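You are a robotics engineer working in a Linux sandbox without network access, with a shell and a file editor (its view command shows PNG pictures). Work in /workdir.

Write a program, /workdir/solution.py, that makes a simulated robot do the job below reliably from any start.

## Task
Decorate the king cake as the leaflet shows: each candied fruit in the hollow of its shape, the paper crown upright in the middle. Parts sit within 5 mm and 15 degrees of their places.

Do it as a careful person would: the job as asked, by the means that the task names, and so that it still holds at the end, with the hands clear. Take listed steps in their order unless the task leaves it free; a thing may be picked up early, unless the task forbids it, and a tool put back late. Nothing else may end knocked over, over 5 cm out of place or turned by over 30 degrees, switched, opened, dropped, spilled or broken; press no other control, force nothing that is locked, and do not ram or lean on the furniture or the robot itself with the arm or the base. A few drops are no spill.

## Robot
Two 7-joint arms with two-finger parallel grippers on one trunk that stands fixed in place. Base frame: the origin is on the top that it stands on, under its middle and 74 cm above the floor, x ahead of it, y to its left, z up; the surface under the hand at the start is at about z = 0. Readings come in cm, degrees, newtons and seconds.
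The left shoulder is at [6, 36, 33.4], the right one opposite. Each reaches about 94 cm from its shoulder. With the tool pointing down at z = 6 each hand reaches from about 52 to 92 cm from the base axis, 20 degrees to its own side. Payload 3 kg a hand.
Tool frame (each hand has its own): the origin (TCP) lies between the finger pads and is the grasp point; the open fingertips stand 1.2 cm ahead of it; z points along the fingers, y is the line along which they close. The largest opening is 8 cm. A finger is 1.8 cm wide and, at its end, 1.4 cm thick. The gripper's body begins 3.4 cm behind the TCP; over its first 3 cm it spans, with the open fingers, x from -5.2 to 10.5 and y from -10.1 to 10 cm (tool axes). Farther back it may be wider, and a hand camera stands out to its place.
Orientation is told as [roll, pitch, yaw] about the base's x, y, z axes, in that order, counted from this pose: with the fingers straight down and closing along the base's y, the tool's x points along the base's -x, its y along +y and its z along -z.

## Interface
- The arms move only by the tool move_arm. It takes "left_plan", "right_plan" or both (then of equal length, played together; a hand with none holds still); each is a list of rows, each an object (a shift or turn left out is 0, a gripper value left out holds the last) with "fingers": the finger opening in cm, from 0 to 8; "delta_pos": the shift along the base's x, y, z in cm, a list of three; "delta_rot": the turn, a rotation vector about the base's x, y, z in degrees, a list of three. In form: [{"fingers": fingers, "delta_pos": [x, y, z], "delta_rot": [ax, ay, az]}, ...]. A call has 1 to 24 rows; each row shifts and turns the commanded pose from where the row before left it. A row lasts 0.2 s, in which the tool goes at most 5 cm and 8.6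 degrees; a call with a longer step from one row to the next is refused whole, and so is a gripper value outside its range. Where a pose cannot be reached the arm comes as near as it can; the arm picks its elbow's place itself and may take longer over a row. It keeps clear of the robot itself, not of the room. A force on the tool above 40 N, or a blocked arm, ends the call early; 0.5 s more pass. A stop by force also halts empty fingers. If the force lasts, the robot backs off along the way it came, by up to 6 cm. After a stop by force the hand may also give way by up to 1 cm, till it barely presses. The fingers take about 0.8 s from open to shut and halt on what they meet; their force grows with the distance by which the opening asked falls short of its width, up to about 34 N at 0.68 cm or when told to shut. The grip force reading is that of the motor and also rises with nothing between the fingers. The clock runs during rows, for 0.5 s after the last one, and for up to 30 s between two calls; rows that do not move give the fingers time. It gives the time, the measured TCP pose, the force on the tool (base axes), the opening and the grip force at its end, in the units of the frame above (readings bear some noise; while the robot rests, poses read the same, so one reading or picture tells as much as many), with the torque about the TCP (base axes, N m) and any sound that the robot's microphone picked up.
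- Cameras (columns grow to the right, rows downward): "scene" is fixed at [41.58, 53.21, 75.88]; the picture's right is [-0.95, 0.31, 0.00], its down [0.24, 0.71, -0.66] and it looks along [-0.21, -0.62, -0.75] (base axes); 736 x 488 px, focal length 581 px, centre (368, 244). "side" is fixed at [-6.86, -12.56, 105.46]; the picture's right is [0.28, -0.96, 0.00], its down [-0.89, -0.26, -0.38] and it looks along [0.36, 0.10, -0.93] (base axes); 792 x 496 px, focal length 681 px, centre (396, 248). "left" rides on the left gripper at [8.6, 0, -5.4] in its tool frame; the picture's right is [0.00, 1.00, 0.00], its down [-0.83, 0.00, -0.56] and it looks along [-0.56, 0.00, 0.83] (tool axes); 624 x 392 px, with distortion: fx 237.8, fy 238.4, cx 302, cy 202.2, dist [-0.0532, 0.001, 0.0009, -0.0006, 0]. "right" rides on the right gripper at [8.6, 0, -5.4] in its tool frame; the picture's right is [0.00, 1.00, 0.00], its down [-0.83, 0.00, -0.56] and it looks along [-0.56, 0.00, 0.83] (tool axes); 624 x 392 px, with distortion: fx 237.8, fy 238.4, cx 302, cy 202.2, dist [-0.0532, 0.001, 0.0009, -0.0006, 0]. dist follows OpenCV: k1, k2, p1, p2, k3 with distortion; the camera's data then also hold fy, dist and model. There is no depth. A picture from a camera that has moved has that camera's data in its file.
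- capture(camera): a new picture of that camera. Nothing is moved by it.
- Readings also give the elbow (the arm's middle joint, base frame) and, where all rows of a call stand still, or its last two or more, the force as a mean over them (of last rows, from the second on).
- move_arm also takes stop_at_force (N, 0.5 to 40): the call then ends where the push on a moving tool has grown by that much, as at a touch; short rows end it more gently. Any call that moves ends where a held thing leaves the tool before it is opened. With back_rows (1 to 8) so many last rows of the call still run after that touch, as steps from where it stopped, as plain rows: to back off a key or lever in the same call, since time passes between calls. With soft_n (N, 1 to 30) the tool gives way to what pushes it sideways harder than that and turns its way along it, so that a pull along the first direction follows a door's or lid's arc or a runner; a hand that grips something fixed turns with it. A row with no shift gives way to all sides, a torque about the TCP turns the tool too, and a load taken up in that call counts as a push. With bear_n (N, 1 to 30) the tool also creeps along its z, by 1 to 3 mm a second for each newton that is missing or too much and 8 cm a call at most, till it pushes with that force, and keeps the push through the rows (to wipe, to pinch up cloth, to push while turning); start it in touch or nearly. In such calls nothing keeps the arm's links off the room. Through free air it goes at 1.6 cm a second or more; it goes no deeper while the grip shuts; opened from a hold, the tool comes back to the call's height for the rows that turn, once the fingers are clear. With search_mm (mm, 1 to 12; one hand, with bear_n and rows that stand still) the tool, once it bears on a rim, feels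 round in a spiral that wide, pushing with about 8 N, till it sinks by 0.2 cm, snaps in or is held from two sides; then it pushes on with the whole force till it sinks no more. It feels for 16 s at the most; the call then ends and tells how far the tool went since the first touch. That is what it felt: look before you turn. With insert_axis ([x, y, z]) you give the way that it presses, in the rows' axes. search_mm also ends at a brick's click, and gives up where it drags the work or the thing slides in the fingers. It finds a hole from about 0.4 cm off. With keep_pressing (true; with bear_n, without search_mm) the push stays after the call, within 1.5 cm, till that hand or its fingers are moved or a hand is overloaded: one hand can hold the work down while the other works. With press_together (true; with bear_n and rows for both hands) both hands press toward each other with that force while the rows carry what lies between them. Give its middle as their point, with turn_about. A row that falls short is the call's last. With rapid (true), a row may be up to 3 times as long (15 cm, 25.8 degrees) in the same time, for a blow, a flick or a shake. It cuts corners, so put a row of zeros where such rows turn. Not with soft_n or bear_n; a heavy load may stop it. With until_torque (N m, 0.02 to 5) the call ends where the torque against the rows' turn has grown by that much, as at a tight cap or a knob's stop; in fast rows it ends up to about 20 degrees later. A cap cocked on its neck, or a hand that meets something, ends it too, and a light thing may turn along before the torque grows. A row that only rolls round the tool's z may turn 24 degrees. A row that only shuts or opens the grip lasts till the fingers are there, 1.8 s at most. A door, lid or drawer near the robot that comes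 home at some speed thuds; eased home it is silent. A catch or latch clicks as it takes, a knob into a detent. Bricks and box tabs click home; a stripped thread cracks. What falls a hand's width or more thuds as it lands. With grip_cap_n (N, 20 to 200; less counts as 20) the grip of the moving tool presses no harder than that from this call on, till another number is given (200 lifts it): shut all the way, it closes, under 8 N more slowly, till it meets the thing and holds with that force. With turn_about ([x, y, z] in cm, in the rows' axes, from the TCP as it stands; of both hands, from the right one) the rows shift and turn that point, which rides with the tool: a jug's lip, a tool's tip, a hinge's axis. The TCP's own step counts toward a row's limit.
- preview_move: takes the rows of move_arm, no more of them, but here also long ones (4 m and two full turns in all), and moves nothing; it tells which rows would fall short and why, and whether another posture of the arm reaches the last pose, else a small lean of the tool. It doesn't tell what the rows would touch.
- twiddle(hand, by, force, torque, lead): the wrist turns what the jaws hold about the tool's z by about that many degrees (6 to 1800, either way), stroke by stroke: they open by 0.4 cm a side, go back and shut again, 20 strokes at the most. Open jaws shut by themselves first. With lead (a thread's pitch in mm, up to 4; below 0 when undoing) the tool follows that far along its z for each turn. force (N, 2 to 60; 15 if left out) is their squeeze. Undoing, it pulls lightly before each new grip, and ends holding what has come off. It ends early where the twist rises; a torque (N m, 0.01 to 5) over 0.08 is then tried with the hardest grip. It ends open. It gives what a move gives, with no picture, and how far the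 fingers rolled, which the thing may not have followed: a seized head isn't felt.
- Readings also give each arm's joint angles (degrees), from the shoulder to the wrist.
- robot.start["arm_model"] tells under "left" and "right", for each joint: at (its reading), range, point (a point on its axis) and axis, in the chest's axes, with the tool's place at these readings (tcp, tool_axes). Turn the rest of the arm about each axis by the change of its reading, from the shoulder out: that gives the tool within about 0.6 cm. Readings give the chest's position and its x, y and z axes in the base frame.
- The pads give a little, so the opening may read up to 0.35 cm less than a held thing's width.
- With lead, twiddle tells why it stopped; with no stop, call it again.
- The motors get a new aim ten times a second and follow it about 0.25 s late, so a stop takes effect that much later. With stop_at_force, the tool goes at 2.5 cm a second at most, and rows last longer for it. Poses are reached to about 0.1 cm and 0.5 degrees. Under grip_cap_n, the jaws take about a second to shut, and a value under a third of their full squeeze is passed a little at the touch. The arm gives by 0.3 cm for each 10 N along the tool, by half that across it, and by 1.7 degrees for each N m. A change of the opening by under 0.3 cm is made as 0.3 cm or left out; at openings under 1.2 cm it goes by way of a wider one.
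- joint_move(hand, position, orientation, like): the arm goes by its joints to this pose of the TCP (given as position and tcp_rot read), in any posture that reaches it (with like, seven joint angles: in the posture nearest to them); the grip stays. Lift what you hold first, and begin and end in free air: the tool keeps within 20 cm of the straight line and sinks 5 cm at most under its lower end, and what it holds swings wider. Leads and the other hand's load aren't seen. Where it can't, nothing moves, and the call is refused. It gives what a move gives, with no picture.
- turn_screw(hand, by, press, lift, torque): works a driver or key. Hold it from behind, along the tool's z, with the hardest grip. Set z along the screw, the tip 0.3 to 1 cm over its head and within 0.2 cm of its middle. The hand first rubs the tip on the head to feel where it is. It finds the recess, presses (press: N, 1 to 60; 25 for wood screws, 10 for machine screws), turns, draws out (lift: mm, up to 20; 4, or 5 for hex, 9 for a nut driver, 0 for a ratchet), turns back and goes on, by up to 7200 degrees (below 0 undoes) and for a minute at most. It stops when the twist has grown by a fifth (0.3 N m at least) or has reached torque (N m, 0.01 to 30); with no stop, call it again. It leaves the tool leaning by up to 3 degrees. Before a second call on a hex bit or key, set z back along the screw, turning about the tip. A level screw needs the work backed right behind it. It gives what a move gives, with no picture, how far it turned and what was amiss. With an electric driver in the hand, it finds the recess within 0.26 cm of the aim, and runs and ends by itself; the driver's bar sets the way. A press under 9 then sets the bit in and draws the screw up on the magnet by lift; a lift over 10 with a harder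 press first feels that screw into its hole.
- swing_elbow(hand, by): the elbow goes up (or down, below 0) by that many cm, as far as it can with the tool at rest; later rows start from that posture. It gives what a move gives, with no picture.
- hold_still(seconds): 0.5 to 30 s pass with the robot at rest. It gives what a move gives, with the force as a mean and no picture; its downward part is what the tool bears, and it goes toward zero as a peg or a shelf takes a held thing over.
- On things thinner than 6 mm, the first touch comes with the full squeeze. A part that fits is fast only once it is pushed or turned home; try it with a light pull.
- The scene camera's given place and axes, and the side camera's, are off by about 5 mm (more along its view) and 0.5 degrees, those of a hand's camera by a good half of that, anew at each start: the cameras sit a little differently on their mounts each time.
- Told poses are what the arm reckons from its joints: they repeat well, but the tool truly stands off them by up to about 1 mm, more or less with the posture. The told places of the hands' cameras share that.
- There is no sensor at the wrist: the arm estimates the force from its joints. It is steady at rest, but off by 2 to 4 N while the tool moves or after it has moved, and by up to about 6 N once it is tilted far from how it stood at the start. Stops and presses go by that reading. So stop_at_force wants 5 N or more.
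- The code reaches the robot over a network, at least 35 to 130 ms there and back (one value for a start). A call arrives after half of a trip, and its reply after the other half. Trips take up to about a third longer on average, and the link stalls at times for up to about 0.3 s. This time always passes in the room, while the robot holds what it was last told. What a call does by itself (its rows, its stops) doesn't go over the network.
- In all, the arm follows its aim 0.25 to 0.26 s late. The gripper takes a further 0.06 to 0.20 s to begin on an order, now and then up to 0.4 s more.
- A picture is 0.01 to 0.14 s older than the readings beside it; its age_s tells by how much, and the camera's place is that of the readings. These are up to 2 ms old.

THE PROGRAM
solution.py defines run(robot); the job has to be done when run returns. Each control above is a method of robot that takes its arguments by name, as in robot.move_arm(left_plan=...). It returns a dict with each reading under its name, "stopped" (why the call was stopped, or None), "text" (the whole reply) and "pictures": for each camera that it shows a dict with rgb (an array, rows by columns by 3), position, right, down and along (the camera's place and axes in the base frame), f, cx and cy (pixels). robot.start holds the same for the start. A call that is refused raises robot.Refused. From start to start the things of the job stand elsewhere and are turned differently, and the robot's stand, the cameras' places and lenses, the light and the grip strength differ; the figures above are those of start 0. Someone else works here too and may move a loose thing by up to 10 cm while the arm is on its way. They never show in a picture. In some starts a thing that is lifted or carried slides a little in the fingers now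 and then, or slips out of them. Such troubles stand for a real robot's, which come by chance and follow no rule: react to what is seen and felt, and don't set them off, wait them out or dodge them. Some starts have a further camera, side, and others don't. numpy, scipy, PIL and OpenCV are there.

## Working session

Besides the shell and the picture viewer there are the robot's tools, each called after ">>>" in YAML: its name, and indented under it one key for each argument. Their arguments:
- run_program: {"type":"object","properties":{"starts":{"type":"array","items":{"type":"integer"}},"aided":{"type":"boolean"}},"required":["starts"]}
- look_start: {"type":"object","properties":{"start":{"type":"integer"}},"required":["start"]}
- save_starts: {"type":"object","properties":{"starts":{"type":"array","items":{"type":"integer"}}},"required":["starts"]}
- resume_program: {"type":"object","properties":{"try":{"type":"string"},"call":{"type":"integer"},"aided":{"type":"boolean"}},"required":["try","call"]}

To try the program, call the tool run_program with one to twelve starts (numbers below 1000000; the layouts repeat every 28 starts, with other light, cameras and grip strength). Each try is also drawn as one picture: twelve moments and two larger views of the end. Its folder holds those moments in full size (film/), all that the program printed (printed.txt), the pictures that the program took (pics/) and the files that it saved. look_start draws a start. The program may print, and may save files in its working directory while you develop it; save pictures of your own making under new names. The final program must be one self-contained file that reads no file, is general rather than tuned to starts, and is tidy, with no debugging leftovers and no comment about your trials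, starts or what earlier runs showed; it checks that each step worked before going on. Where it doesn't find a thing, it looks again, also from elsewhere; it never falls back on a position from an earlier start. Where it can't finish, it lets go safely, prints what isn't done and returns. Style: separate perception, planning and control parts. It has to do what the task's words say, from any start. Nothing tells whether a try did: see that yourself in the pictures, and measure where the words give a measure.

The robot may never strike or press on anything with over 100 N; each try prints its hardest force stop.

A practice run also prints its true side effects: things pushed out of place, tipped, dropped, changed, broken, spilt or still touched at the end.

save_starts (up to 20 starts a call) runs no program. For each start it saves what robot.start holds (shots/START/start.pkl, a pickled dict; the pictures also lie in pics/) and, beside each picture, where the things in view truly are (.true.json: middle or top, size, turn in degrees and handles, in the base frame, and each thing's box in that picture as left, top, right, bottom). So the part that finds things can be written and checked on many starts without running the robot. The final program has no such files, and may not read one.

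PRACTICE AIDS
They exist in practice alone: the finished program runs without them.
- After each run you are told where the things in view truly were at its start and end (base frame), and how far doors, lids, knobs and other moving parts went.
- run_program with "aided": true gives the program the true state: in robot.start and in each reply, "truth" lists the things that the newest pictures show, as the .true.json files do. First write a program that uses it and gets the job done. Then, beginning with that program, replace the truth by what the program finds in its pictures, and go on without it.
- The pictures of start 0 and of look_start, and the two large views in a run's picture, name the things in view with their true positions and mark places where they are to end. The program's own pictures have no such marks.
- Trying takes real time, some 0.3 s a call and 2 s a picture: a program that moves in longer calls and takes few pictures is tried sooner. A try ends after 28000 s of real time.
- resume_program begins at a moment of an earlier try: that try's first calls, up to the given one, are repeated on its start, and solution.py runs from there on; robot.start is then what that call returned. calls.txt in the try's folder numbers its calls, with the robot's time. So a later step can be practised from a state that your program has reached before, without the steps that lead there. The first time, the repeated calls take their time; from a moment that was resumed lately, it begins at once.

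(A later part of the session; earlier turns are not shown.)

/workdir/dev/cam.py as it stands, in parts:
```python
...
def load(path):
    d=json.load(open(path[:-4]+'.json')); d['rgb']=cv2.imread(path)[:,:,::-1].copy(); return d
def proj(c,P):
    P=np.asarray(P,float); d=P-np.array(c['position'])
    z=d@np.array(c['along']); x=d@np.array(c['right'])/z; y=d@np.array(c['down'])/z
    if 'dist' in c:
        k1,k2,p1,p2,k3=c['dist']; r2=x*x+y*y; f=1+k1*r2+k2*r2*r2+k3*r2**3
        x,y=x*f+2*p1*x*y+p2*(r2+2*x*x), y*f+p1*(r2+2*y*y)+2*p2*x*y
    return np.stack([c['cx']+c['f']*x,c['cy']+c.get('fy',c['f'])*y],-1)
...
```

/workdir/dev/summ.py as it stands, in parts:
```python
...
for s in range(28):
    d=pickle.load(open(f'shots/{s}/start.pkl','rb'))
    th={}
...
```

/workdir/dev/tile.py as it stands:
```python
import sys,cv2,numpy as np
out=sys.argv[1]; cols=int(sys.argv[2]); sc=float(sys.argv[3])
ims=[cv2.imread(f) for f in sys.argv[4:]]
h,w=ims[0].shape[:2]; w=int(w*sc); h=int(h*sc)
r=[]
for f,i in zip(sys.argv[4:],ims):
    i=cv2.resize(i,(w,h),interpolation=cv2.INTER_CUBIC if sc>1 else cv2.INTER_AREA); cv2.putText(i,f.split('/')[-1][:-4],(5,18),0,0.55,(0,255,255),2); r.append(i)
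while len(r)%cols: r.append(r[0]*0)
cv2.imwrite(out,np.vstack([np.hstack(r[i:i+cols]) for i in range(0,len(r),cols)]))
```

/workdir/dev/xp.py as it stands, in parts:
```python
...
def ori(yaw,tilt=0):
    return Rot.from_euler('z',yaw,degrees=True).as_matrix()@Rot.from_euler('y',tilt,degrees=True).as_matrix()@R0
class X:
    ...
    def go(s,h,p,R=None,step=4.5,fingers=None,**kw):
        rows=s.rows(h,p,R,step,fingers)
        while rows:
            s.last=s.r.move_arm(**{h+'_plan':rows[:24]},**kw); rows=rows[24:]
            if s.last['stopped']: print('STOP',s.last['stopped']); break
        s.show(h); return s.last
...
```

>>> run_program:
  starts: [1,17,12]
  aided: true

```text
start 1: the program ran to its end; ended at 46 s after 24 calls; force stops 0; side effects: rei crown is still touched; picture: runs/005_start1/film.png
truly, at the start (base frame, cm): candied orange middle [20.3, 22.9, 1.2], turned 3.0 degrees; candied cherry middle [22.2, -36.5, 1.4], turned -18.0 degrees; candied pumpkin strip middle [24.3, 15.2, 1.1], turned -6.0 degrees; candied fig middle [34.2, -30.9, 1.8], turned -28.0 degrees; candied orange middle [28.0, -36.9, 1.2], turned 17.0 degrees; candied cherry middle [31.2, 20.2, 1.4], turned 5.0 degrees; candied pumpkin strip middle [22.5, -29.7, 1.1], turned 20.0 degrees; candied fig middle [18.3, 16.9, 1.8], turned -30.0 degrees; candied orange middle [29.6, 13.7, 1.2], turned -30.0 degrees; candied cherry middle [25.7, 21.4, 1.4], turned -16.0 degrees; candied pumpkin strip middle [33.8, -37.3, 1.1], turned -26.0 degrees; candied fig middle [28.5, -30.2, 1.8], turned 13.0 degrees; paper crown middle [39.9, -49.4, 2.0], turned 37.0 degrees; leaflet middle [59.0, -12.0, 13.3], turned -89.0 degrees; king cake middle [33.7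, -8.0, 2.8], turned -90.0 degrees; fruit dish middle [28.0, -33.6, 0.6], turned -93.0 degrees
truly, at the end (base frame, cm): candied orange middle [20.3, 22.9, 1.2], turned 3.0 degrees; candied cherry middle [22.2, -36.5, 1.4], turned -18.0 degrees; candied pumpkin strip middle [24.3, 15.2, 1.1], turned -6.0 degrees; candied fig middle [34.2, -30.9, 1.8], turned -28.0 degrees; candied orange middle [28.0, -36.9, 1.2], turned 17.0 degrees; candied cherry middle [31.2, 20.2, 1.4], turned 5.0 degrees; candied pumpkin strip middle [22.5, -29.7, 1.1], turned 20.0 degrees; candied fig middle [18.3, 16.9, 1.8], turned -30.0 degrees; candied orange middle [29.6, 13.7, 1.2], turned -30.0 degrees; candied cherry middle [25.7, 21.4, 1.4], turned -16.0 degrees; candied pumpkin strip middle [33.8, -37.3, 1.1], turned -26.0 degrees; candied fig middle [28.5, -30.2, 1.8], turned 13.0 degrees; paper crown middle [35.9, -46.4, 8.0], turned 67.0 degrees; fruit dish middle [28.0, -33.6, 0.6], turned -93.0 degrees; leaflet middle [59.0, -12.0, 13.3], turned -89.0 degrees; king cake middle [33.7, -8.0, 2.8], turned -90.0 degrees
in
right 1.2 [39.83, -49.42, 30.02] [0.1, 0.0, 0.1] F [0.3, 0.0, 0.1] open 7.99 0.0 q [-13.2, -31.0, -8.3, 153.7, -4.9, 57.2, -17.7] None []
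right 2.8 [39.88, -49.41, 12.01] [0.0, 0.0, 0.1] F [-0.4, 1.4, 0.4] open 7.99 0.1 q [-11.3, -4.1, -10.9, 162.7, -2.1, 21.3, -20.2] None []
right 3.9 [39.93, -49.43, 7.01] [0.0, 0.1, 0.1] F [-0.9, 0.1, 1.5] open 7.99 0.1 q [-11.0, 7.2, -9.1, 161.6, 5.9, 11.5, -25.9] None []
right 5.5 [39.93, -49.41, 7.02] [0.0, 0.0, 0.1] F [-1.0, 0.0, 1.5] open 1.33 0.1 q [-11.0, 7.2, -9.2, 161.6, 5.7, 11.4, -25.8] None []
right 6.9 [39.87, -49.39, 2.98] [-0.1, -0.1, 0.0] F [-3.5, 1.8, 15.5] open 1.12 0.0 q [-15.8, 16.5, -2.9, 159.6, 11.9, 3.9, -30.4] None []
right 13.7 [39.85, -49.39, 2.99] [0.0, 0.0, 0.1] F [-0.1, 0.0, 1.5] open 1.16 0.1 q [-15.6, 16.4, -3.1, 159.6, 11.7, 4.1, -30.3] None []
([39.9, -49.4, 2.0], [5.6, 5.6, 4.0], 38.0, 0, [0.0, 4.0])
right 19.5 [39.85, -49.39, 3.0] [0.0, 0.0, 0.1] F [-0.2, 0.2, 1.8] open 1.16 0.1 q [-15.6, 16.4, -3.1, 159.6, 11.7, 4.1, -30.3] None []
([39.9, -49.4, 2.0], [5.6, 5.6, 4.0], 37.0, 0, [0.0, 4.0])
right 25.4 [39.85, -49.39, 3.01] [0.0, 0.0, 0.1] F [-0.2, 0.1, 1.9] open 1.16 0.0 q [-15.6, 16.3, -3.1, 159.6, 11.7, 4.2, -30.3] None []
([39.9, -49.4, 2.0], [5.6, 5.6, 4.0], 37.0, 0, [0.0, 4.0])
right 31.3 [39.85, -49.39, 3.03] [0.0, 0.0, 0.1] F [-0.2, 0.1, 1.7] open 1.19 0.0 q [-15.5, 16.3, -3.1, 159.6, 11.7, 4.2, -30.3] None []
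([39.9, -49.4, 2.0], [5.6, 5.6, 4.0], 37.0, 0, [0.0, 4.0])
right 37.1 [39.87, -49.4, 3.05] [0.0, 0.0, 0.1] F [0.0, 0.3, 4.3] open 1.22 0.1 q [-15.5, 16.3, -3.1, 159.6, 11.7, 4.2, -30.3] None []
([39.9, -49.4, 2.0], [5.6, 5.6, 4.0], 37.0, 0, [0.0, 4.0])
right 43.0 [39.9, -49.4, 3.07] [0.0, 0.0, 0.1] F [0.0, 0.4, 4.5] open 1.22 0.0 q [-15.6, 16.3, -3.1, 159.6, 11.7, 4.2, -30.3] None []
([39.9, -49.4, 2.0], [5.6, 5.6, 4.0], 37.0, 0, [0.0, 4.0])
right 44.5 [39.86, -49.39, 8.4] [-0.1, 0.0, 0.1] F [0.0, -0.5, -0.4] open 1.22 0.0 q [-9.6, 3.9, -11.3, 162.3, 3.0, 13.9, -23.8] None []
([39.8, -49.4, 7.4], [5.6, 5.6, 4.0], 37.0, 0, [5.4, 9.4])
right 46.0 [35.9, -46.37, 9.02] [-0.3, -0.1, 30.2] F [0.2, 0.9, 0.5] open 1.22 0.0 q [-9.7, -3.3, -10.4, 170.8, -3.6, 12.1, -46.7] None []
([35.9, -46.4, 8.0], [5.6, 5.6, 4.0], 67.0, 0, [5.9, 10.0])

start 17: the program ran to its end; ended at 14 s after 20 calls; force stops 0; side effects: rei crown is still touched; picture: runs/005_start17/film.png
truly, at the start (base frame, cm): candied orange middle [16.8, 24.7, 1.2], turned 22.0 degrees; candied cherry middle [29.6, -30.6, 1.4], turned -14.0 degrees; candied pumpkin strip middle [23.1, 18.8, 1.1], turned 13.0 degrees; candied fig middle [41.1, -24.1, 1.8], turned -24.0 degrees; candied orange middle [35.3, -30.6, 1.2], turned 22.0 degrees; candied cherry middle [27.9, 25.7, 1.4], turned 24.0 degrees; candied pumpkin strip middle [29.4, -23.9, 1.1], turned 24.0 degrees; candied fig middle [16.8, 18.3, 1.8], turned -11.0 degrees; candied orange middle [28.5, 19.1, 1.2], turned -11.0 degrees; candied cherry middle [22.4, 25.0, 1.4], turned 3.0 degrees; candied pumpkin strip middle [41.2, -30.6, 1.1], turned -22.0 degrees; candied fig middle [35.4, -23.9, 1.8], turned 17.0 degrees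; paper crown middle [49.7, -41.7, 2.0], turned -176.0 degrees; leaflet middle [62.0, 1.5, 13.3], turned -88.0 degrees; fruit dish middle [35.2, -27.3, 0.6], turned -89.0 degrees; king cake middle [33.7, -3.0, 2.8], turned -90.0 degrees
truly, at the end (base frame, cm): candied orange middle [16.8, 24.7, 1.2], turned 22.0 degrees; candied cherry middle [29.6, -30.6, 1.4], turned -14.0 degrees; candied pumpkin strip middle [23.1, 18.8, 1.1], turned 13.0 degrees; candied fig middle [41.1, -24.1, 1.8], turned -24.0 degrees; candied orange middle [35.3, -30.6, 1.2], turned 22.0 degrees; candied cherry middle [27.9, 25.7, 1.4], turned 24.0 degrees; candied pumpkin strip middle [29.4, -23.9, 1.1], turned 24.0 degrees; candied fig middle [16.8, 18.3, 1.8], turned -11.0 degrees; candied orange middle [28.5, 19.1, 1.2], turned -11.0 degrees; candied cherry middle [22.4, 25.0, 1.4], turned 3.0 degrees; candied pumpkin strip middle [41.2, -30.6, 1.1], turned -22.0 degrees; candied fig middle [35.4, -23.9, 1.8], turned 17.0 degrees; paper crown middle [45.8, -38.8, 7.7], turned -146.0 degrees; fruit dish middle [35.2, -27.3, 0.6], turned -89.0 degrees; leaflet middle [62.0, 1.5, 13.3], turned -88.0 degrees; king cake middle [33.7, -3.0, 2.8], turned -90.0 degrees
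out
right 1.4 [49.66, -41.76, 29.95] [0.1, 0.2, 0.2] F [-0.2, -0.4, -2.0] open 8.0 0.1 q [-1.6, -16.2, -5.8, 141.2, -1.8, 55.1, -6.3] None []
right 2.8 [49.67, -41.71, 12.05] [0.0, 0.2, 0.1] F [-2.3, 0.4, -1.1] open 8.0 0.1 q [-1.3, 6.0, -5.9, 148.8, 1.4, 25.4, -8.6] None []
right 3.8 [49.83, -41.63, 6.93] [0.0, 0.2, 0.1] F [-0.2, 1.3, 0.2] open 8.0 0.1 q [-2.0, 14.9, -4.6, 147.7, 3.9, 17.6, -10.3] None []
right 4.8 [49.82, -41.62, 6.94] [0.0, 0.1, 0.1] F [-0.2, 1.1, 0.2] open 6.99 0.0 q [-1.9, 14.9, -4.7, 147.7, 3.9, 17.6, -10.3] None []
right 6.0 [49.63, -41.75, 3.25] [0.0, 0.1, 0.1] F [0.2, 0.2, -1.4] open 6.99 0.2 q [-3.3, 21.5, -3.2, 146.5, 5.4, 12.2, -11.7] None []
right 7.4 [49.61, -41.74, 3.24] [0.0, 0.2, 0.1] F [0.1, 0.1, -1.6] open 6.09 0.0 q [-3.3, 21.5, -3.2, 146.6, 5.4, 12.2, -11.7] None []
([49.7, -41.7, 2.0], [5.6, 5.6, 4.0], -176.0, 0, [0.0, 4.0])
right 8.5 [49.61, -41.74, 3.23] [0.0, 0.2, 0.1] F [0.1, 0.1, -1.6] open 5.8 0.1 q [-3.3, 21.5, -3.2, 146.6, 5.4, 12.2, -11.7] None []
([49.7, -41.7, 2.0], [5.6, 5.6, 4.0], -176.0, 0, [0.0, 4.0])
right 9.5 [49.61, -41.74, 3.26] [0.0, 0.2, 0.2] F [-0.2, -0.1, -0.9] open 5.46 2.6 q [-3.3, 21.5, -3.2, 146.6, 5.4, 12.2, -11.7] None []
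([49.7, -41.8, 2.0], [5.6, 5.6, 4.0], -176.0, 0, [0.0, 4.0])
right 10.9 [49.62, -41.74, 3.28] [0.0, 0.1, 0.2] F [0.1, 0.1, -1.3] open 5.19 10.1 q [-3.3, 21.4, -3.1, 146.6, 5.4, 12.2, -11.7] None []
([49.7, -41.8, 2.0], [5.6, 5.6, 4.0], -176.0, 0, [0.0, 4.0])
right 12.3 [49.64, -41.69, 8.96] [0.0, 0.2, 0.2] F [-1.0, 2.2, -1.3] open 5.19 10.2 q [-1.6, 11.2, -5.3, 148.5, 2.9, 20.5, -9.7] None []
([49.7, -41.7, 7.7], [5.6, 5.6, 4.0], -176.0, 0, [5.7, 9.7])
right 13.9 [45.75, -38.7, 8.97] [-0.2, 0.0, 29.7] F [0.1, -0.3, -0.2] open 5.19 10.2 q [-3.4, 6.4, -0.5, 156.3, -0.3, 17.1, -33.3] None []
([45.8, -38.8, 7.7], [5.6, 5.6, 4.0], -146.0, 0, [5.7, 9.7])

start 12: the program ran to its end; ended at 16 s after 19 calls; force stops 0; side effects: rei crown is still touched; picture: runs/005_start12/film.png
truly, at the start (base frame, cm): candied orange middle [34.5, 33.3, 1.2], turned 16.0 degrees; candied cherry middle [24.4, -26.6, 1.4], turned -14.0 degrees; candied pumpkin strip middle [40.2, 26.7, 1.1], turned 7.0 degrees; candied fig middle [35.9, -20.2, 1.8], turned -24.0 degrees; candied orange middle [30.1, -26.7, 1.2], turned 22.0 degrees; candied cherry middle [45.7, 33.1, 1.4], turned 18.0 degrees; candied pumpkin strip middle [24.2, -19.9, 1.1], turned 24.0 degrees; candied fig middle [33.9, 26.9, 1.8], turned -16.0 degrees; candied orange middle [45.6, 26.4, 1.2], turned -17.0 degrees; candied cherry middle [40.1, 33.0, 1.4], turned -3.0 degrees; candied pumpkin strip middle [36.0, -26.7, 1.1], turned -22.0 degrees; candied fig middle [30.2, -19.9, 1.8], turned 17.0 degrees; paper crown middle [50.6, -36.7, 2.0], turned 144.0 degrees; leaflet middle [62.7, 2.5, 13.3], turned -92.0 degrees; fruit dish middle [30.0, -23.3, 0.6], turned -89.0 degrees; king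 cake middle [33.7, 2.0, 2.8], turned -90.0 degrees
truly, at the end (base frame, cm): candied orange middle [34.5, 33.3, 1.2], turned 16.0 degrees; candied cherry middle [24.4, -26.6, 1.4], turned -14.0 degrees; candied pumpkin strip middle [40.2, 26.7, 1.1], turned 7.0 degrees; candied fig middle [35.9, -20.2, 1.8], turned -24.0 degrees; candied orange middle [30.1, -26.7, 1.2], turned 22.0 degrees; candied cherry middle [45.7, 33.1, 1.4], turned 18.0 degrees; candied pumpkin strip middle [24.2, -19.9, 1.1], turned 24.0 degrees; candied fig middle [33.9, 26.9, 1.8], turned -16.0 degrees; candied orange middle [45.6, 26.4, 1.2], turned -17.0 degrees; candied cherry middle [40.1, 33.0, 1.4], turned -3.0 degrees; candied pumpkin strip middle [36.0, -26.7, 1.1], turned -22.0 degrees; candied fig middle [30.2, -19.9, 1.8], turned 17.0 degrees; paper crown middle [47.9, -33.1, 7.9], turned 176.0 degrees; fruit dish middle [30.0, -23.3, 0.6], turned -89.0 degrees; king cake middle [33.7, 2.0, 2.8], turned -90.0 degrees; leaflet middle [62.7, 2.5, 13.3], turned -92.0 degrees
pinch
right 1.5 [50.54, -36.76, 30.0] [0.2, -0.1, -0.1] F [1.2, 0.5, -0.4] open 8.0 0.1 q [2.8, -15.4, -3.7, 140.5, -0.9, 54.8, -0.2] None []
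right 3.1 [50.61, -36.66, 11.98] [0.0, 0.1, -0.2] F [-0.1, 0.1, -1.9] open 8.0 0.0 q [2.9, 6.7, -3.6, 147.8, 1.1, 25.5, -1.5] None []
right 4.3 [50.62, -36.69, 6.94] [0.0, 0.0, -0.2] F [0.0, 0.5, -1.8] open 8.0 0.0 q [2.4, 15.3, -2.8, 147.0, 2.5, 17.8, -2.6] None []
right 5.2 [50.57, -34.01, 7.08] [-0.1, 0.0, -0.2] F [1.0, -1.2, -1.0] open 8.0 0.1 q [5.4, 15.1, -2.4, 147.0, 1.8, 17.9, 1.5] None []
right 6.8 [50.58, -34.01, 7.07] [0.0, 0.0, -0.1] F [0.9, -1.2, -1.1] open 1.62 0.1 q [5.2, 15.1, -2.3, 147.0, 1.9, 17.9, 1.3] None []
right 8.1 [50.62, -34.04, 2.95] [0.0, 0.0, -0.2] F [3.2, 3.4, -1.1] open 1.62 0.1 q [4.6, 22.5, -1.5, 145.3, 2.7, 12.2, 0.7] None []
right 9.4 [50.62, -34.04, 2.97] [0.0, 0.0, -0.1] F [3.4, 3.4, -1.0] open 0.65 0.0 q [4.6, 22.4, -1.5, 145.4, 2.7, 12.2, 0.7] None []
([50.6, -36.7, 2.0], [5.6, 5.6, 4.0], 144.0, 0, [0.0, 4.0])
right 11.2 [50.61, -34.04, 2.96] [0.0, 0.0, -0.2] F [3.4, 3.4, -1.0] open 0.4 0.1 q [4.6, 22.5, -1.5, 145.4, 2.7, 12.2, 0.7] None []
([50.7, -36.6, 2.0], [5.6, 5.6, 4.0], 145.0, 0, [0.0, 4.0])
right 12.4 [50.63, -34.04, 2.99] [-0.1, 0.0, -0.1] F [3.6, 3.1, -0.1] open 0.35 35.2 q [4.8, 22.4, -1.7, 145.4, 2.6, 12.2, 0.8] None []
([50.7, -36.6, 2.0], [5.6, 5.6, 4.0], 146.0, 0, [0.0, 4.0])
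right 14.1 [50.59, -34.03, 9.07] [0.0, 0.0, -0.1] F [0.3, 2.1, -1.0] open 0.35 34.7 q [5.4, 11.6, -2.6, 147.5, 1.5, 20.9, 1.7] None []
([50.7, -36.6, 8.1], [5.6, 5.6, 4.0], 146.0, 1, [6.0, 10.1])
right 15.7 [46.54, -30.92, 8.93] [0.1, 0.3, 29.9] F [0.5, 3.4, -1.0] open 0.35 34.7 q [3.9, 7.7, 3.0, 154.2, -1.4, 18.4, -21.7] None []
([47.9, -33.1, 7.9], [5.6, 5.6, 4.0], 176.0, 1, [5.9, 10.0])
```

```bash
cd /workdir; A=runs/005_start1/pics; B=runs/005_start17/pics; C=runs/005_start12/pics; ls $A/*.png $B/*.png $C/*.png | grep -v 000_ | sed 's#runs/005_start##; s#/pics##' | tr '\n' ' '; a=($(ls $A/*_right.png)); b=($(ls $B/*_right.png)); c=($(ls $C/*_right.png)); python3 dev/tile.py dev/t.png 3 1.0 ${a[1]} ${a[2]} ${a[-1]} ${b[2]} ${b[3]} ${b[-1]} ${c[2]} ${c[3]} ${c[-1]}
```

```text
1/003_right.png 1/005_right.png 1/009_right.png 1/012_right.png 1/015_right.png 1/018_right.png 1/021_right.png 1/024_right.png 1/027_right.png 1/029_right.png 1/031_right.png 12/003_right.png 12/005_right.png 12/010_right.png 12/012_right.png 12/015_right.png 12/017_right.png 12/019_right.png 12/021_right.png 17/003_right.png 17/005_right.png 17/009_right.png 17/011_right.png 17/013_right.png 17/015_right.png 17/017_right.png 17/020_right.png 17/022_right.png 
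```

View /workdir/dev/t.png

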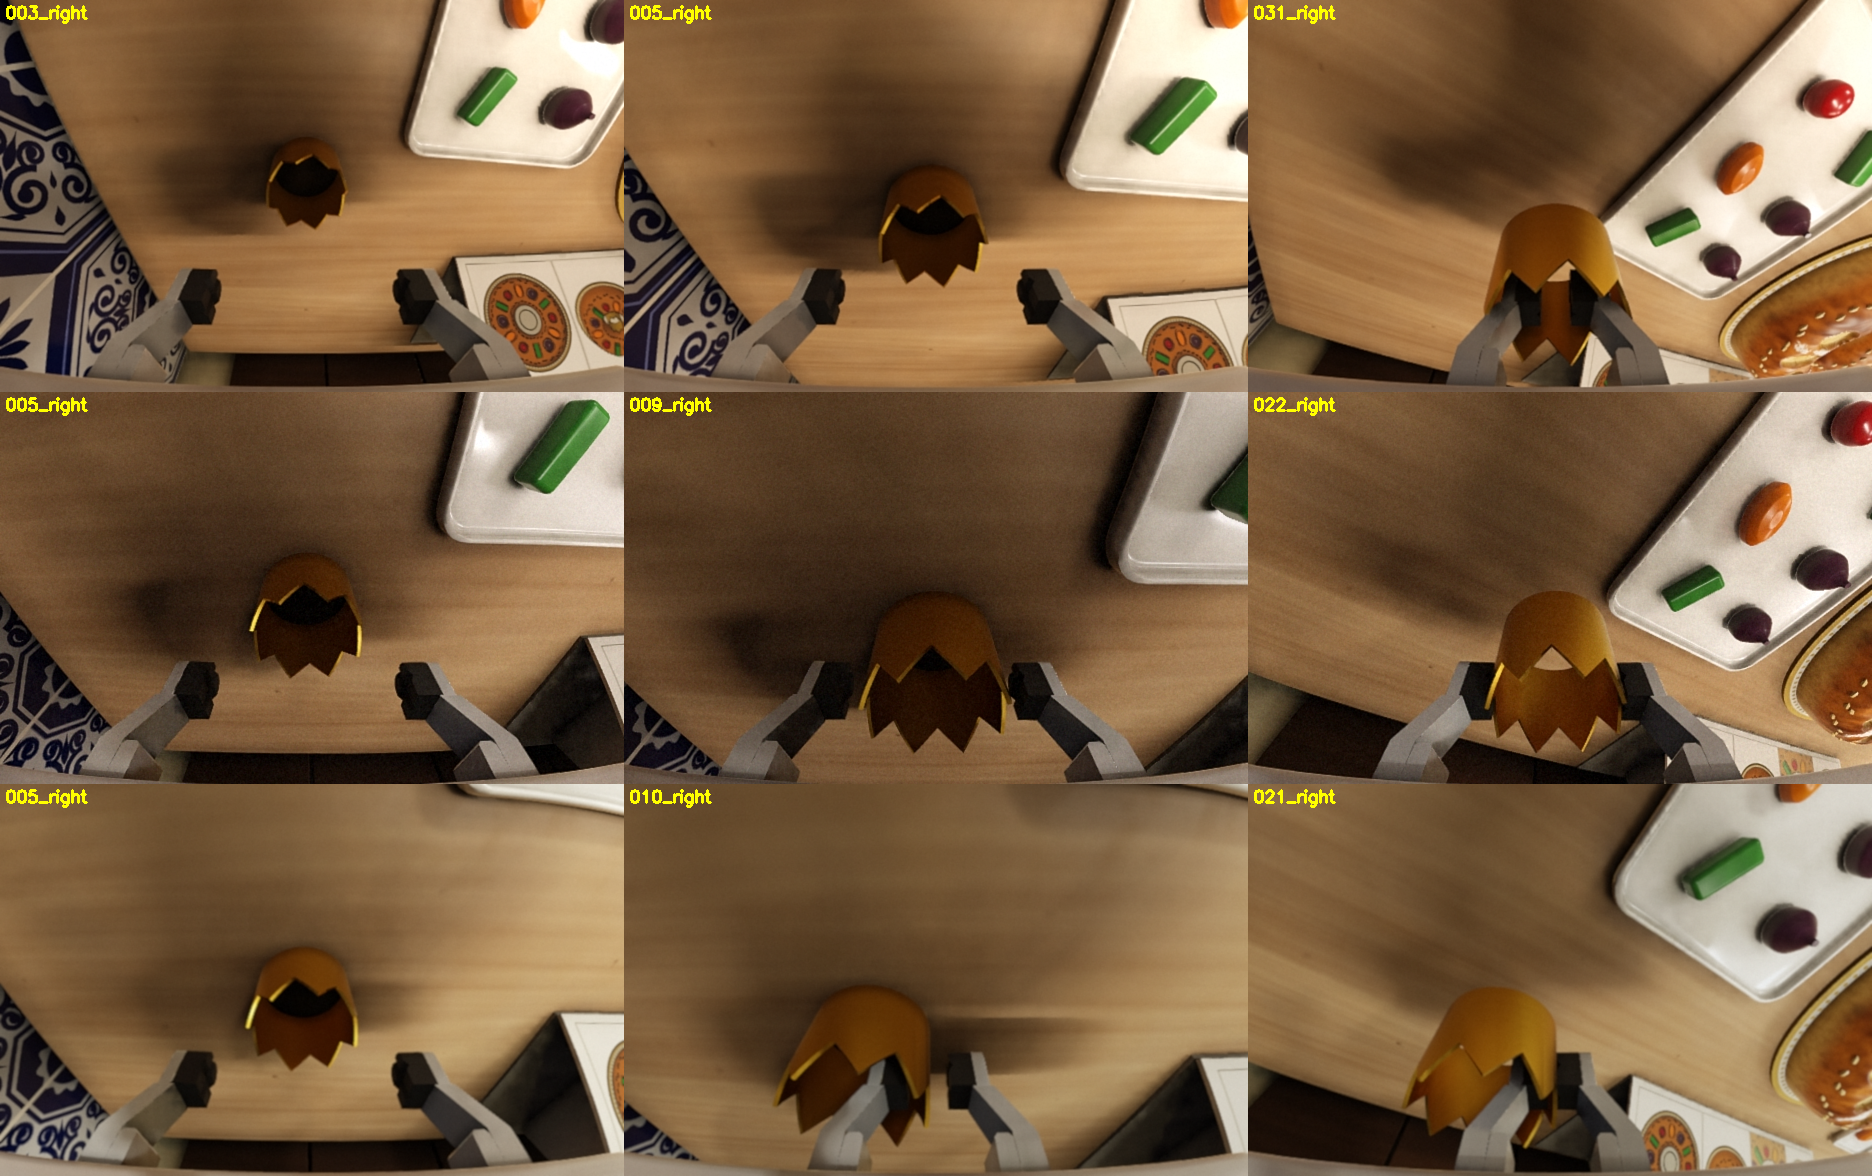

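```bash
cd /workdir; cat > dev/top.py <<'E'
import sys,pickle; sys.path.insert(0,'dev')
from cam import *
def top(c,z=0,x0=-45,x1=85,y0=-125,y1=105,ppc=4):
    X,Y=np.meshgrid(x1-(np.arange((x1-x0)*ppc)+.5)/ppc,y1-(np.arange((y1-y0)*ppc)+.5)/ppc,indexing='ij')
    P=np.stack([X,Y,np.full_like(X,z)],-1); d=P-np.array(c['position']); al=d@np.array(c['along'])
    uv=proj(c,P).astype(np.float32); uv[(al<0.45*np.linalg.norm(d,axis=-1))]=-9
    im=cv2.remap(c['rgb'],uv[...,0],uv[...,1],cv2.INTER_LINEAR)
    for x in range(-40,81,20): cv2.line(im,(0,(x1-x)*ppc),(12,(x1-x)*ppc),(0,255,255),1); cv2.putText(im,str(x),(14,(x1-x)*ppc+4),0,0.4,(0,255,255),1)
    for y in range(-120,101,20):
        cv2.putText(im,str(y),((y1-y)*ppc-8,12),0,0.4,(0,255,255),1)
        for x in range(-40,81,20): cv2.circle(im,((y1-y)*ppc,(x1-x)*ppc),2,(0,255,255),-1)
    return im
if __name__=='__main__':
    ims=[]
    for a in sys.argv[1:]:
        s,c=a.split(':'); im=top(pickle.load(open(f'shots/{s}/start.pkl','rb'))['pictures'][c]); cv2.putText(im,a,(40,50),0,0.8,(255,255,0),2); ims.append(im)
    cv2.imwrite('dev/t.png',np.vstack([np.hstack(ims[i:i+2]) for i in range(0,len(ims),2)])[:,:,::-1])
E
python3 dev/top.py 19:scene 6:side 21:side 21:scene 3:side 21:right
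```

```text
(no output)
```

View /workdir/dev/t.png

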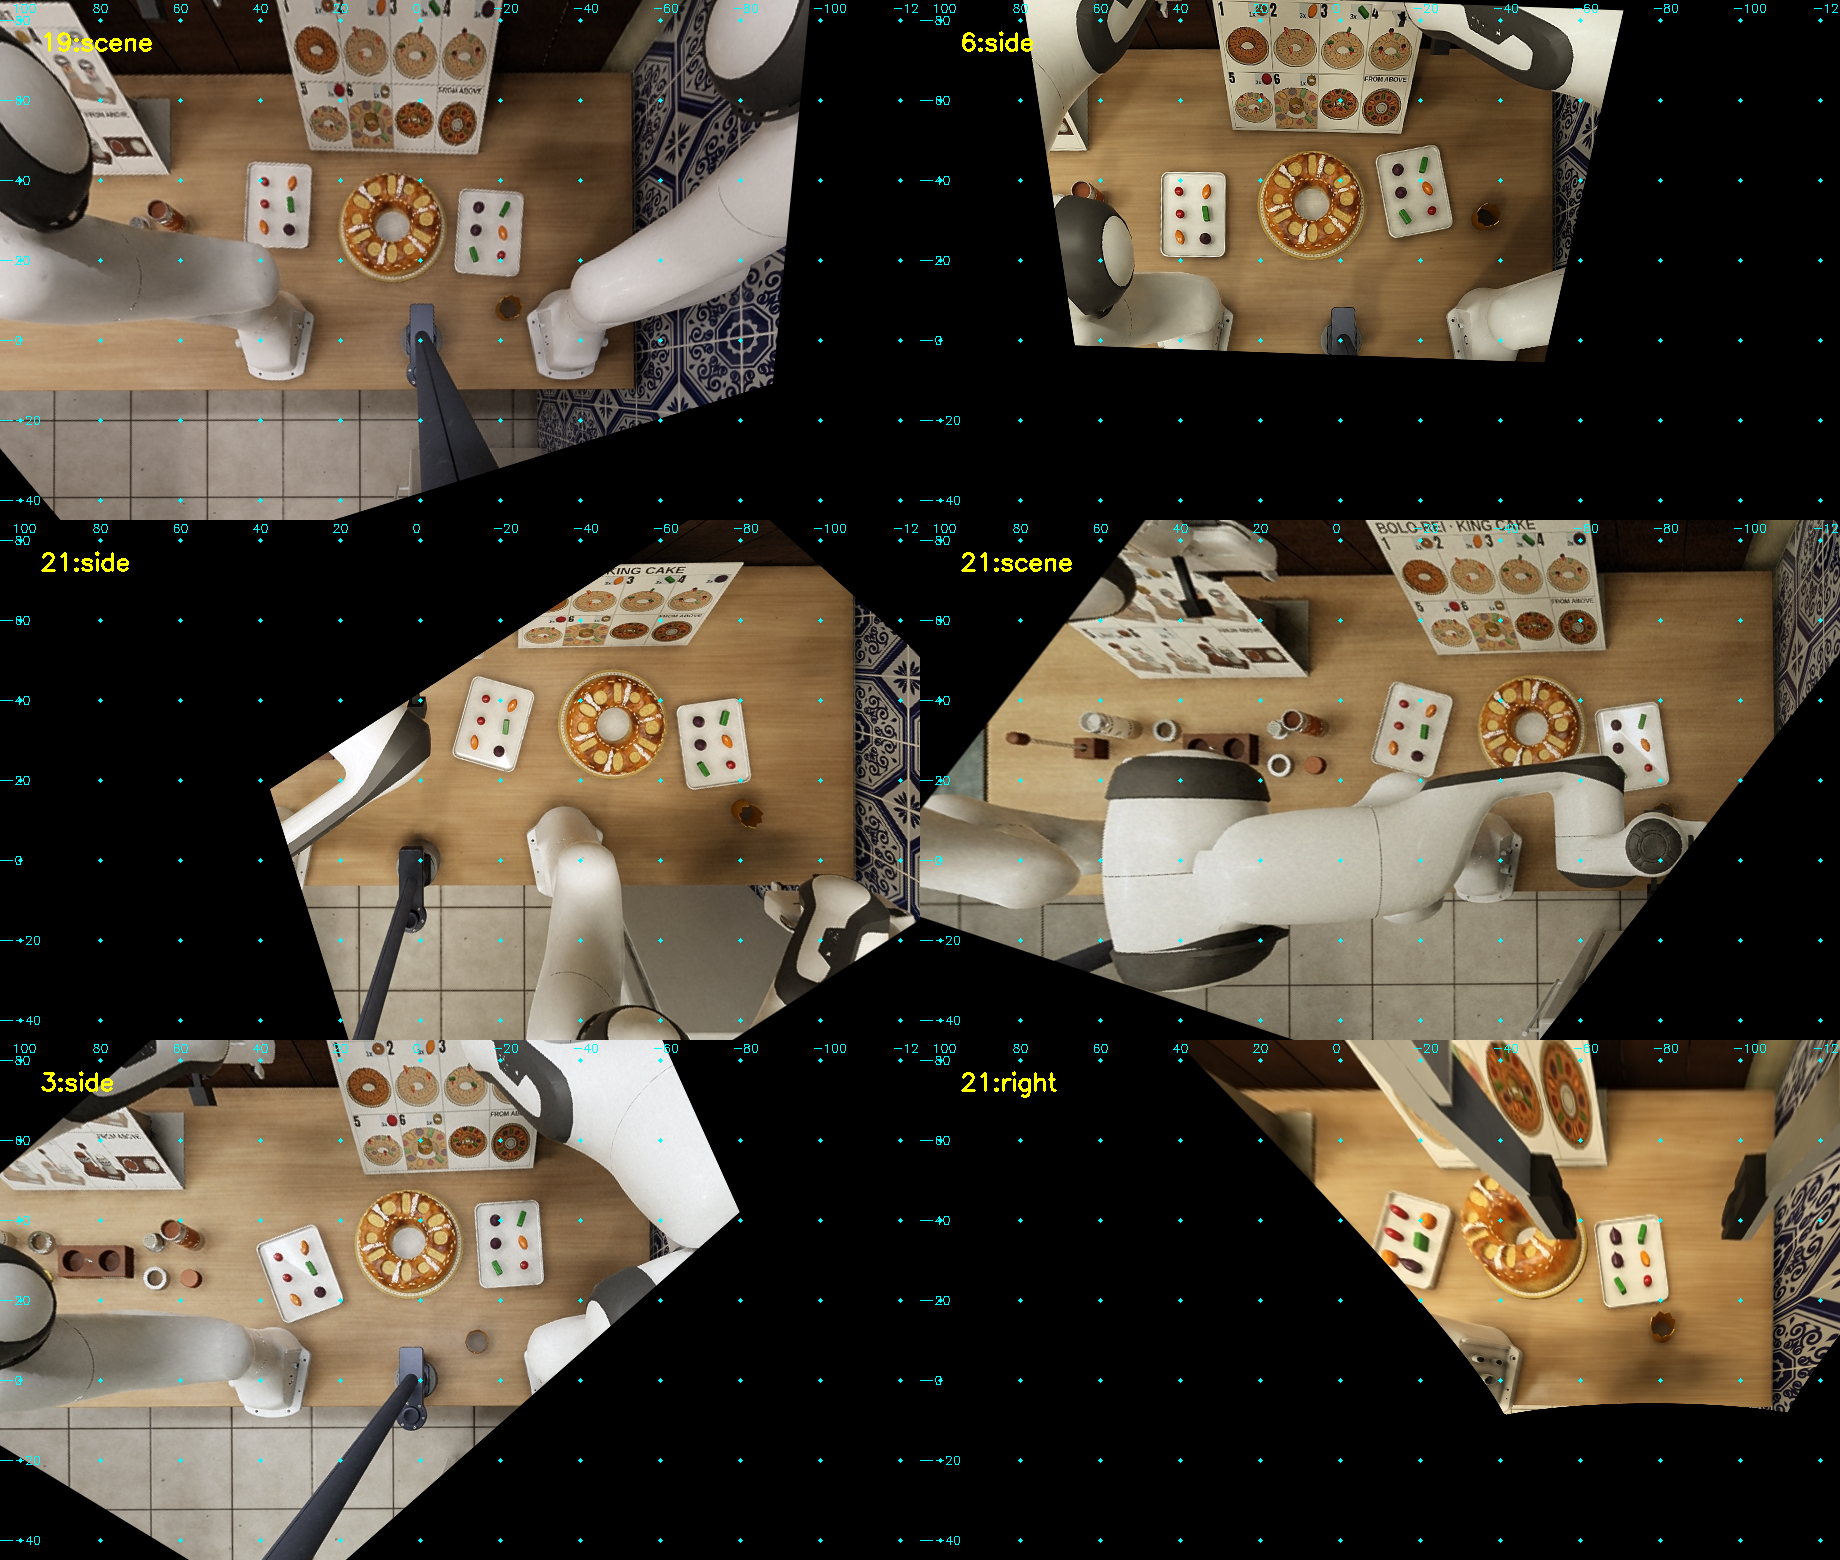

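```bash
cd /workdir; cat > dev/kin.py <<'E'
import numpy as np
from scipy.spatial.transform import Rotation as Rot
def skew(a): return np.array([[0,-a[2],a[1]],[a[2],0,-a[0]],[-a[1],a[0],0]])
class Arm:
    def __init__(s,start,h):
        m=start['arm_model'][h]; C=np.array(start['chest axes']).T; o=np.array(start['chest position'])
        s.at=np.radians(m['at']); s.lim=np.radians(m['range'])
        s.pt=np.array(m['point'])@C.T+o; s.ax=np.array(m['axis'])@C.T; s.ax/=np.linalg.norm(s.ax,axis=1)[:,None]
        s.tcp=C@np.array(m['tcp'])+o; s.R=C@np.array(m['tool_axes']).T
        s.K=np.array([skew(a) for a in s.ax]); s.K2=s.K@s.K
    def frames(s,q):
        q=np.atleast_2d(q); d=q-s.at; N=len(q)
        R=np.broadcast_to(np.eye(3),(N,3,3)); t=np.zeros((N,3)); Rs=[];ts=[];P=[];A=[]
        for i in range(7):
            p=R@s.pt[i]+t; P.append(p); A.append(R@s.ax[i])
            R=R@(np.eye(3)+np.sin(d[:,i,None,None])*s.K[i]+(1-np.cos(d[:,i,None,None]))*s.K2[i]); t=p-R@s.pt[i]
            Rs.append(R); ts.append(t)
        return np.stack(P,1),np.stack(A,1),R@s.tcp+t,R@s.R
    def jac(s,q,w=20):
        P,A,p,R=s.frames(q)
        return np.concatenate([np.cross(A,p[:,None]-P),A*w],2).transpose(0,2,1),p,R
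    def ik(s,q,p,R,it=10,w=20):
        q=np.atleast_2d(q).copy()
        for _ in range(it):
            J,pp,RR=s.jac(q,w); e=np.concatenate([p-pp,w*Rot.from_matrix(R@RR.transpose(0,2,1)).as_rotvec()],1)
            dq=(J.transpose(0,2,1)@np.linalg.solve(J@J.transpose(0,2,1)+0.5*np.eye(6),e[...,None]))[...,0]
            q+=dq
        return q
E
cat > solution.py <<'E'
import sys; sys.path.insert(0,'/workdir/dev')
from xp import *
def run(robot):
    x=X(robot); out=[]
    def path(h,pts):
        for p,yaw,tilt in pts:
            rows=x.rows(h,p,ori(yaw,tilt))
            pv=robot.preview_move(**{h+'_plan':rows[:24]}); print(p,yaw,tilt,pv['text'][:230])
            a=x.last; x.go(h,p,ori(yaw,tilt)); out.append((h,{k:v for k,v in a.items() if k not in('pictures','truth')},{k:v for k,v in x.last.items() if k not in('pictures','truth')}))
    path('left',[([45,-5,30],0,0),([35,-18,14],0,0),([35,-18,14],60,0),([35,-45,14],60,-20),([26,-48,12],0,-20),([30,-10,14],0,0),([38,20,16],0,0),([38,20,16],-90,0),([38,20,16],-170,0),([38,20,16],-90,20),([40,30,30],0,0)])
    path('right',[([12,-78,25],-30,0),([35,-72,14],0,0),([35,-72,6],0,0),([35,-72,14],30,20),([30,-55,14],0,25),([26,-48,12],0,25),([26,-48,12],30,25),([27,-44,12],-30,25),([38,-40,12],60,0),([35,-18,12],0,0),([28,-14,8],0,20),([40,-40,20],0,0)])
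    r=robot.joint_move(hand='right',position=[35,-65,20],orientation=[0,0,-40]); print(r['text'])
    r=robot.joint_move(hand='right',position=[35,-65,20],orientation=[0,0,-40],like=[0,-30,-60,150,-30,50,-30]); print(r['text'])
    r=robot.hold_still(seconds=5); print(r['right_joint angles'])
    r=robot.move_arm(right_plan=[{}]*20); print(r['right_joint angles'])
    pickle.dump((out,{k:v for k,v in robot.start.items() if k!='pictures'}),open('mv.pkl','wb'))
E
```

```text
(no output)
```

>>> run_program:
  starts: [21]

```text
start 21: the program ran to its end; ended at 60 s after 50 calls; force stops 0; side effects: none; picture: runs/006_start21/film.png
truly, at the start (base frame, cm): candied orange middle [29.3, -13.6, 1.2], turned 2.0 degrees; candied cherry middle [23.8, -76.9, 1.4], turned -7.0 degrees; candied pumpkin strip middle [33.2, -21.4, 1.1], turned -7.0 degrees; candied fig middle [34.4, -69.0, 1.8], turned -16.0 degrees; candied orange middle [29.5, -76.2, 1.2], turned 29.0 degrees; candied cherry middle [40.2, -16.5, 1.4], turned 4.0 degrees; candied pumpkin strip middle [22.7, -70.2, 1.1], turned 32.0 degrees; candied fig middle [27.2, -19.7, 1.8], turned -31.0 degrees; candied orange middle [38.4, -23.0, 1.2], turned -31.0 degrees; candied cherry middle [34.7, -15.3, 1.4], turned -17.0 degrees; candied pumpkin strip middle [35.3, -75.4, 1.1], turned -15.0 degrees; candied fig middle [28.7, -69.5, 1.8], turned 25.0 degrees; paper crown middle [12.1, -80.4, 2.0], turned -6.0 degrees; fruit dish middle [28.9, -72.8, 0.6], turned -82.0 degrees; cinnamon shaker middle [34.7, 5.5, 4.1], turned -90.0 degrees; fruit dish middle [33.9, -18.3, 0.6], turned -106.0 degrees
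truly, at the end (base frame, cm): candied orange middle [29.3, -13.6, 1.2], turned 2.0 degrees; candied cherry middle [23.8, -76.9, 1.4], turned -7.0 degrees; candied pumpkin strip middle [33.2, -21.4, 1.1], turned -7.0 degrees; candied fig middle [34.4, -69.0, 1.8], turned -16.0 degrees; candied orange middle [29.5, -76.2, 1.2], turned 29.0 degrees; candied cherry middle [40.2, -16.5, 1.4], turned 4.0 degrees; candied pumpkin strip middle [22.7, -70.2, 1.1], turned 32.0 degrees; candied fig middle [27.2, -19.7, 1.8], turned -31.0 degrees; candied orange middle [38.4, -23.0, 1.2], turned -31.0 degrees; candied cherry middle [34.7, -15.3, 1.4], turned -17.0 degrees; candied pumpkin strip middle [35.3, -75.4, 1.1], turned -15.0 degrees; candied fig middle [28.7, -69.5, 1.8], turned 25.0 degrees; paper crown middle [12.1, -80.4, 2.0], turned -6.0 degrees; fruit dish middle [28.9, -72.8, 0.6], turned -82.0 degrees; king cake middle [33.7, -48.0, 2.8], turned -90.0 degrees; leaflet middle [57.1, 29.0, 13.3], turned -90.0 degrees
 12] 30 25 every row is in reach
right 36.5 [26.06, -47.98, 11.94] [-0.3, 24.8, 29.9] F [-1.5, -2.3, 1.2] open 8.0 0.0 q [-3.1, -18.8, -21.5, 173.9, -37.9, 46.4, -20.7] None []
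[27, -44, 12] -30 25 every row is in reach
right 38.8 [27.02, -43.98, 12.09] [0.0, 25.1, -30.4] F [-0.9, -3.9, 0.0] open 8.0 0.2 q [-2.6, -16.2, -23.0, 170.5, -4.4, 49.6, 10.5] None []
[38, -40, 12] 60 0 every row is in reach
right 41.9 [38.0, -40.05, 11.93] [0.0, 0.2, 60.7] F [-1.9, -1.7, 1.5] open 8.0 0.1 q [14.8, -10.8, -25.9, 169.8, -13.9, 20.6, -58.4] None []
[35, -18, 12] 0 0 every row is in reach
right 44.1 [34.99, -17.95, 12.0] [0.0, 0.0, -0.8] F [-1.5, -3.5, 0.3] open 8.0 0.0 q [24.9, -7.3, 7.8, 166.7, 2.7, 20.5, 30.8] None []
[28, -14, 8] 0 20 every row is in reach
right 45.5 [28.01, -14.01, 8.05] [0.1, 19.9, 0.5] F [0.6, -2.8, 1.3] open 8.0 0.0 q [32.0, 2.2, 9.5, 161.0, 23.0, 34.2, 20.1] None []
[40, -40, 20] 0 0 every row is in reach
right 47.6 [39.96, -39.98, 20.04] [0.3, 0.0, 0.4] F [-0.7, -0.4, -0.5] open 8.0 0.0 q [5.9, -24.0, -14.4, 164.8, -8.8, 38.9, -0.9] None []
time_s: 49.0
left_position: [40.01, 29.96, 30.07]
left_tcp_rot: [0.1, 0.1, -0.3]
left_ft_force: [-1.3, -2.2, 1.8]
left_moment: [0.22, -0.23, 0.13]
left_opening: 8.0
left_grip_force: 0.0
left_joint angles: [47.6, -42.2, -35.9, 155.3, -26.1, 63.6, 31.4]
left_elbow: [-1.41, 51.31, 61.3]
right_position: [34.98, -65.01, 19.94]
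right_tcp_rot: [0.2, 0.3, -39.9]
right_ft_force: [0.6, -0.3, 0.5]
right_moment: [-0.18, 0.02, 0.14]
right_opening: 8.0
right_grip_force: 0.0
right_joint angles: [-15.3, -12.3, -30.9, 152.7, -9.7, 38.6, 2.0]
right_elbow: [5.12, -40.21, 65.79]
chest position: [0.01, -0.0, 33.4]
chest axes: [[1.0, -0.0003, 0.0], [0.0003, 1.0, 0.0], [0.0, 0.0, 1.0]]
time_s: 49.8
left_position: [40.0, 30.0, 30.08]
left_tcp_rot: [0.0, 0.1, -0.2]
left_ft_force: [-1.2, -2.0, 2.1]
left_moment: [0.19, -0.22, 0.14]
left_opening: 8.0
left_grip_force: 0.1
left_joint angles: [47.5, -42.2, -35.9, 155.3, -26.1, 63.6, 31.4]
left_elbow: [-1.41, 51.31, 61.3]
right_position: [34.99, -65.0, 19.95]
right_tcp_rot: [0.0, -0.1, -40.0]
right_ft_force: [0.3, -1.6, 0.8]
right_moment: [0.02, -0.11, 0.01]
right_opening: 8.0
right_grip_force: 0.1
right_joint angles: [-15.5, -12.5, -30.8, 153.0, -10.3, 38.1, 2.5]
right_elbow: [5.01, -40.1, 65.8]
chest position: [0.01, 0.01, 33.4]
chest axes: [[1.0, 0.0, 0.0], [0.0, 1.0, 0.0], [0.0, 0.0, 1.0]]
[-15.5, -12.5, -30.8, 153.0, -10.3, 38.1, 2.5]
[-15.5, -12.5, -30.8, 153.0, -10.3, 38.1, 2.5]
```

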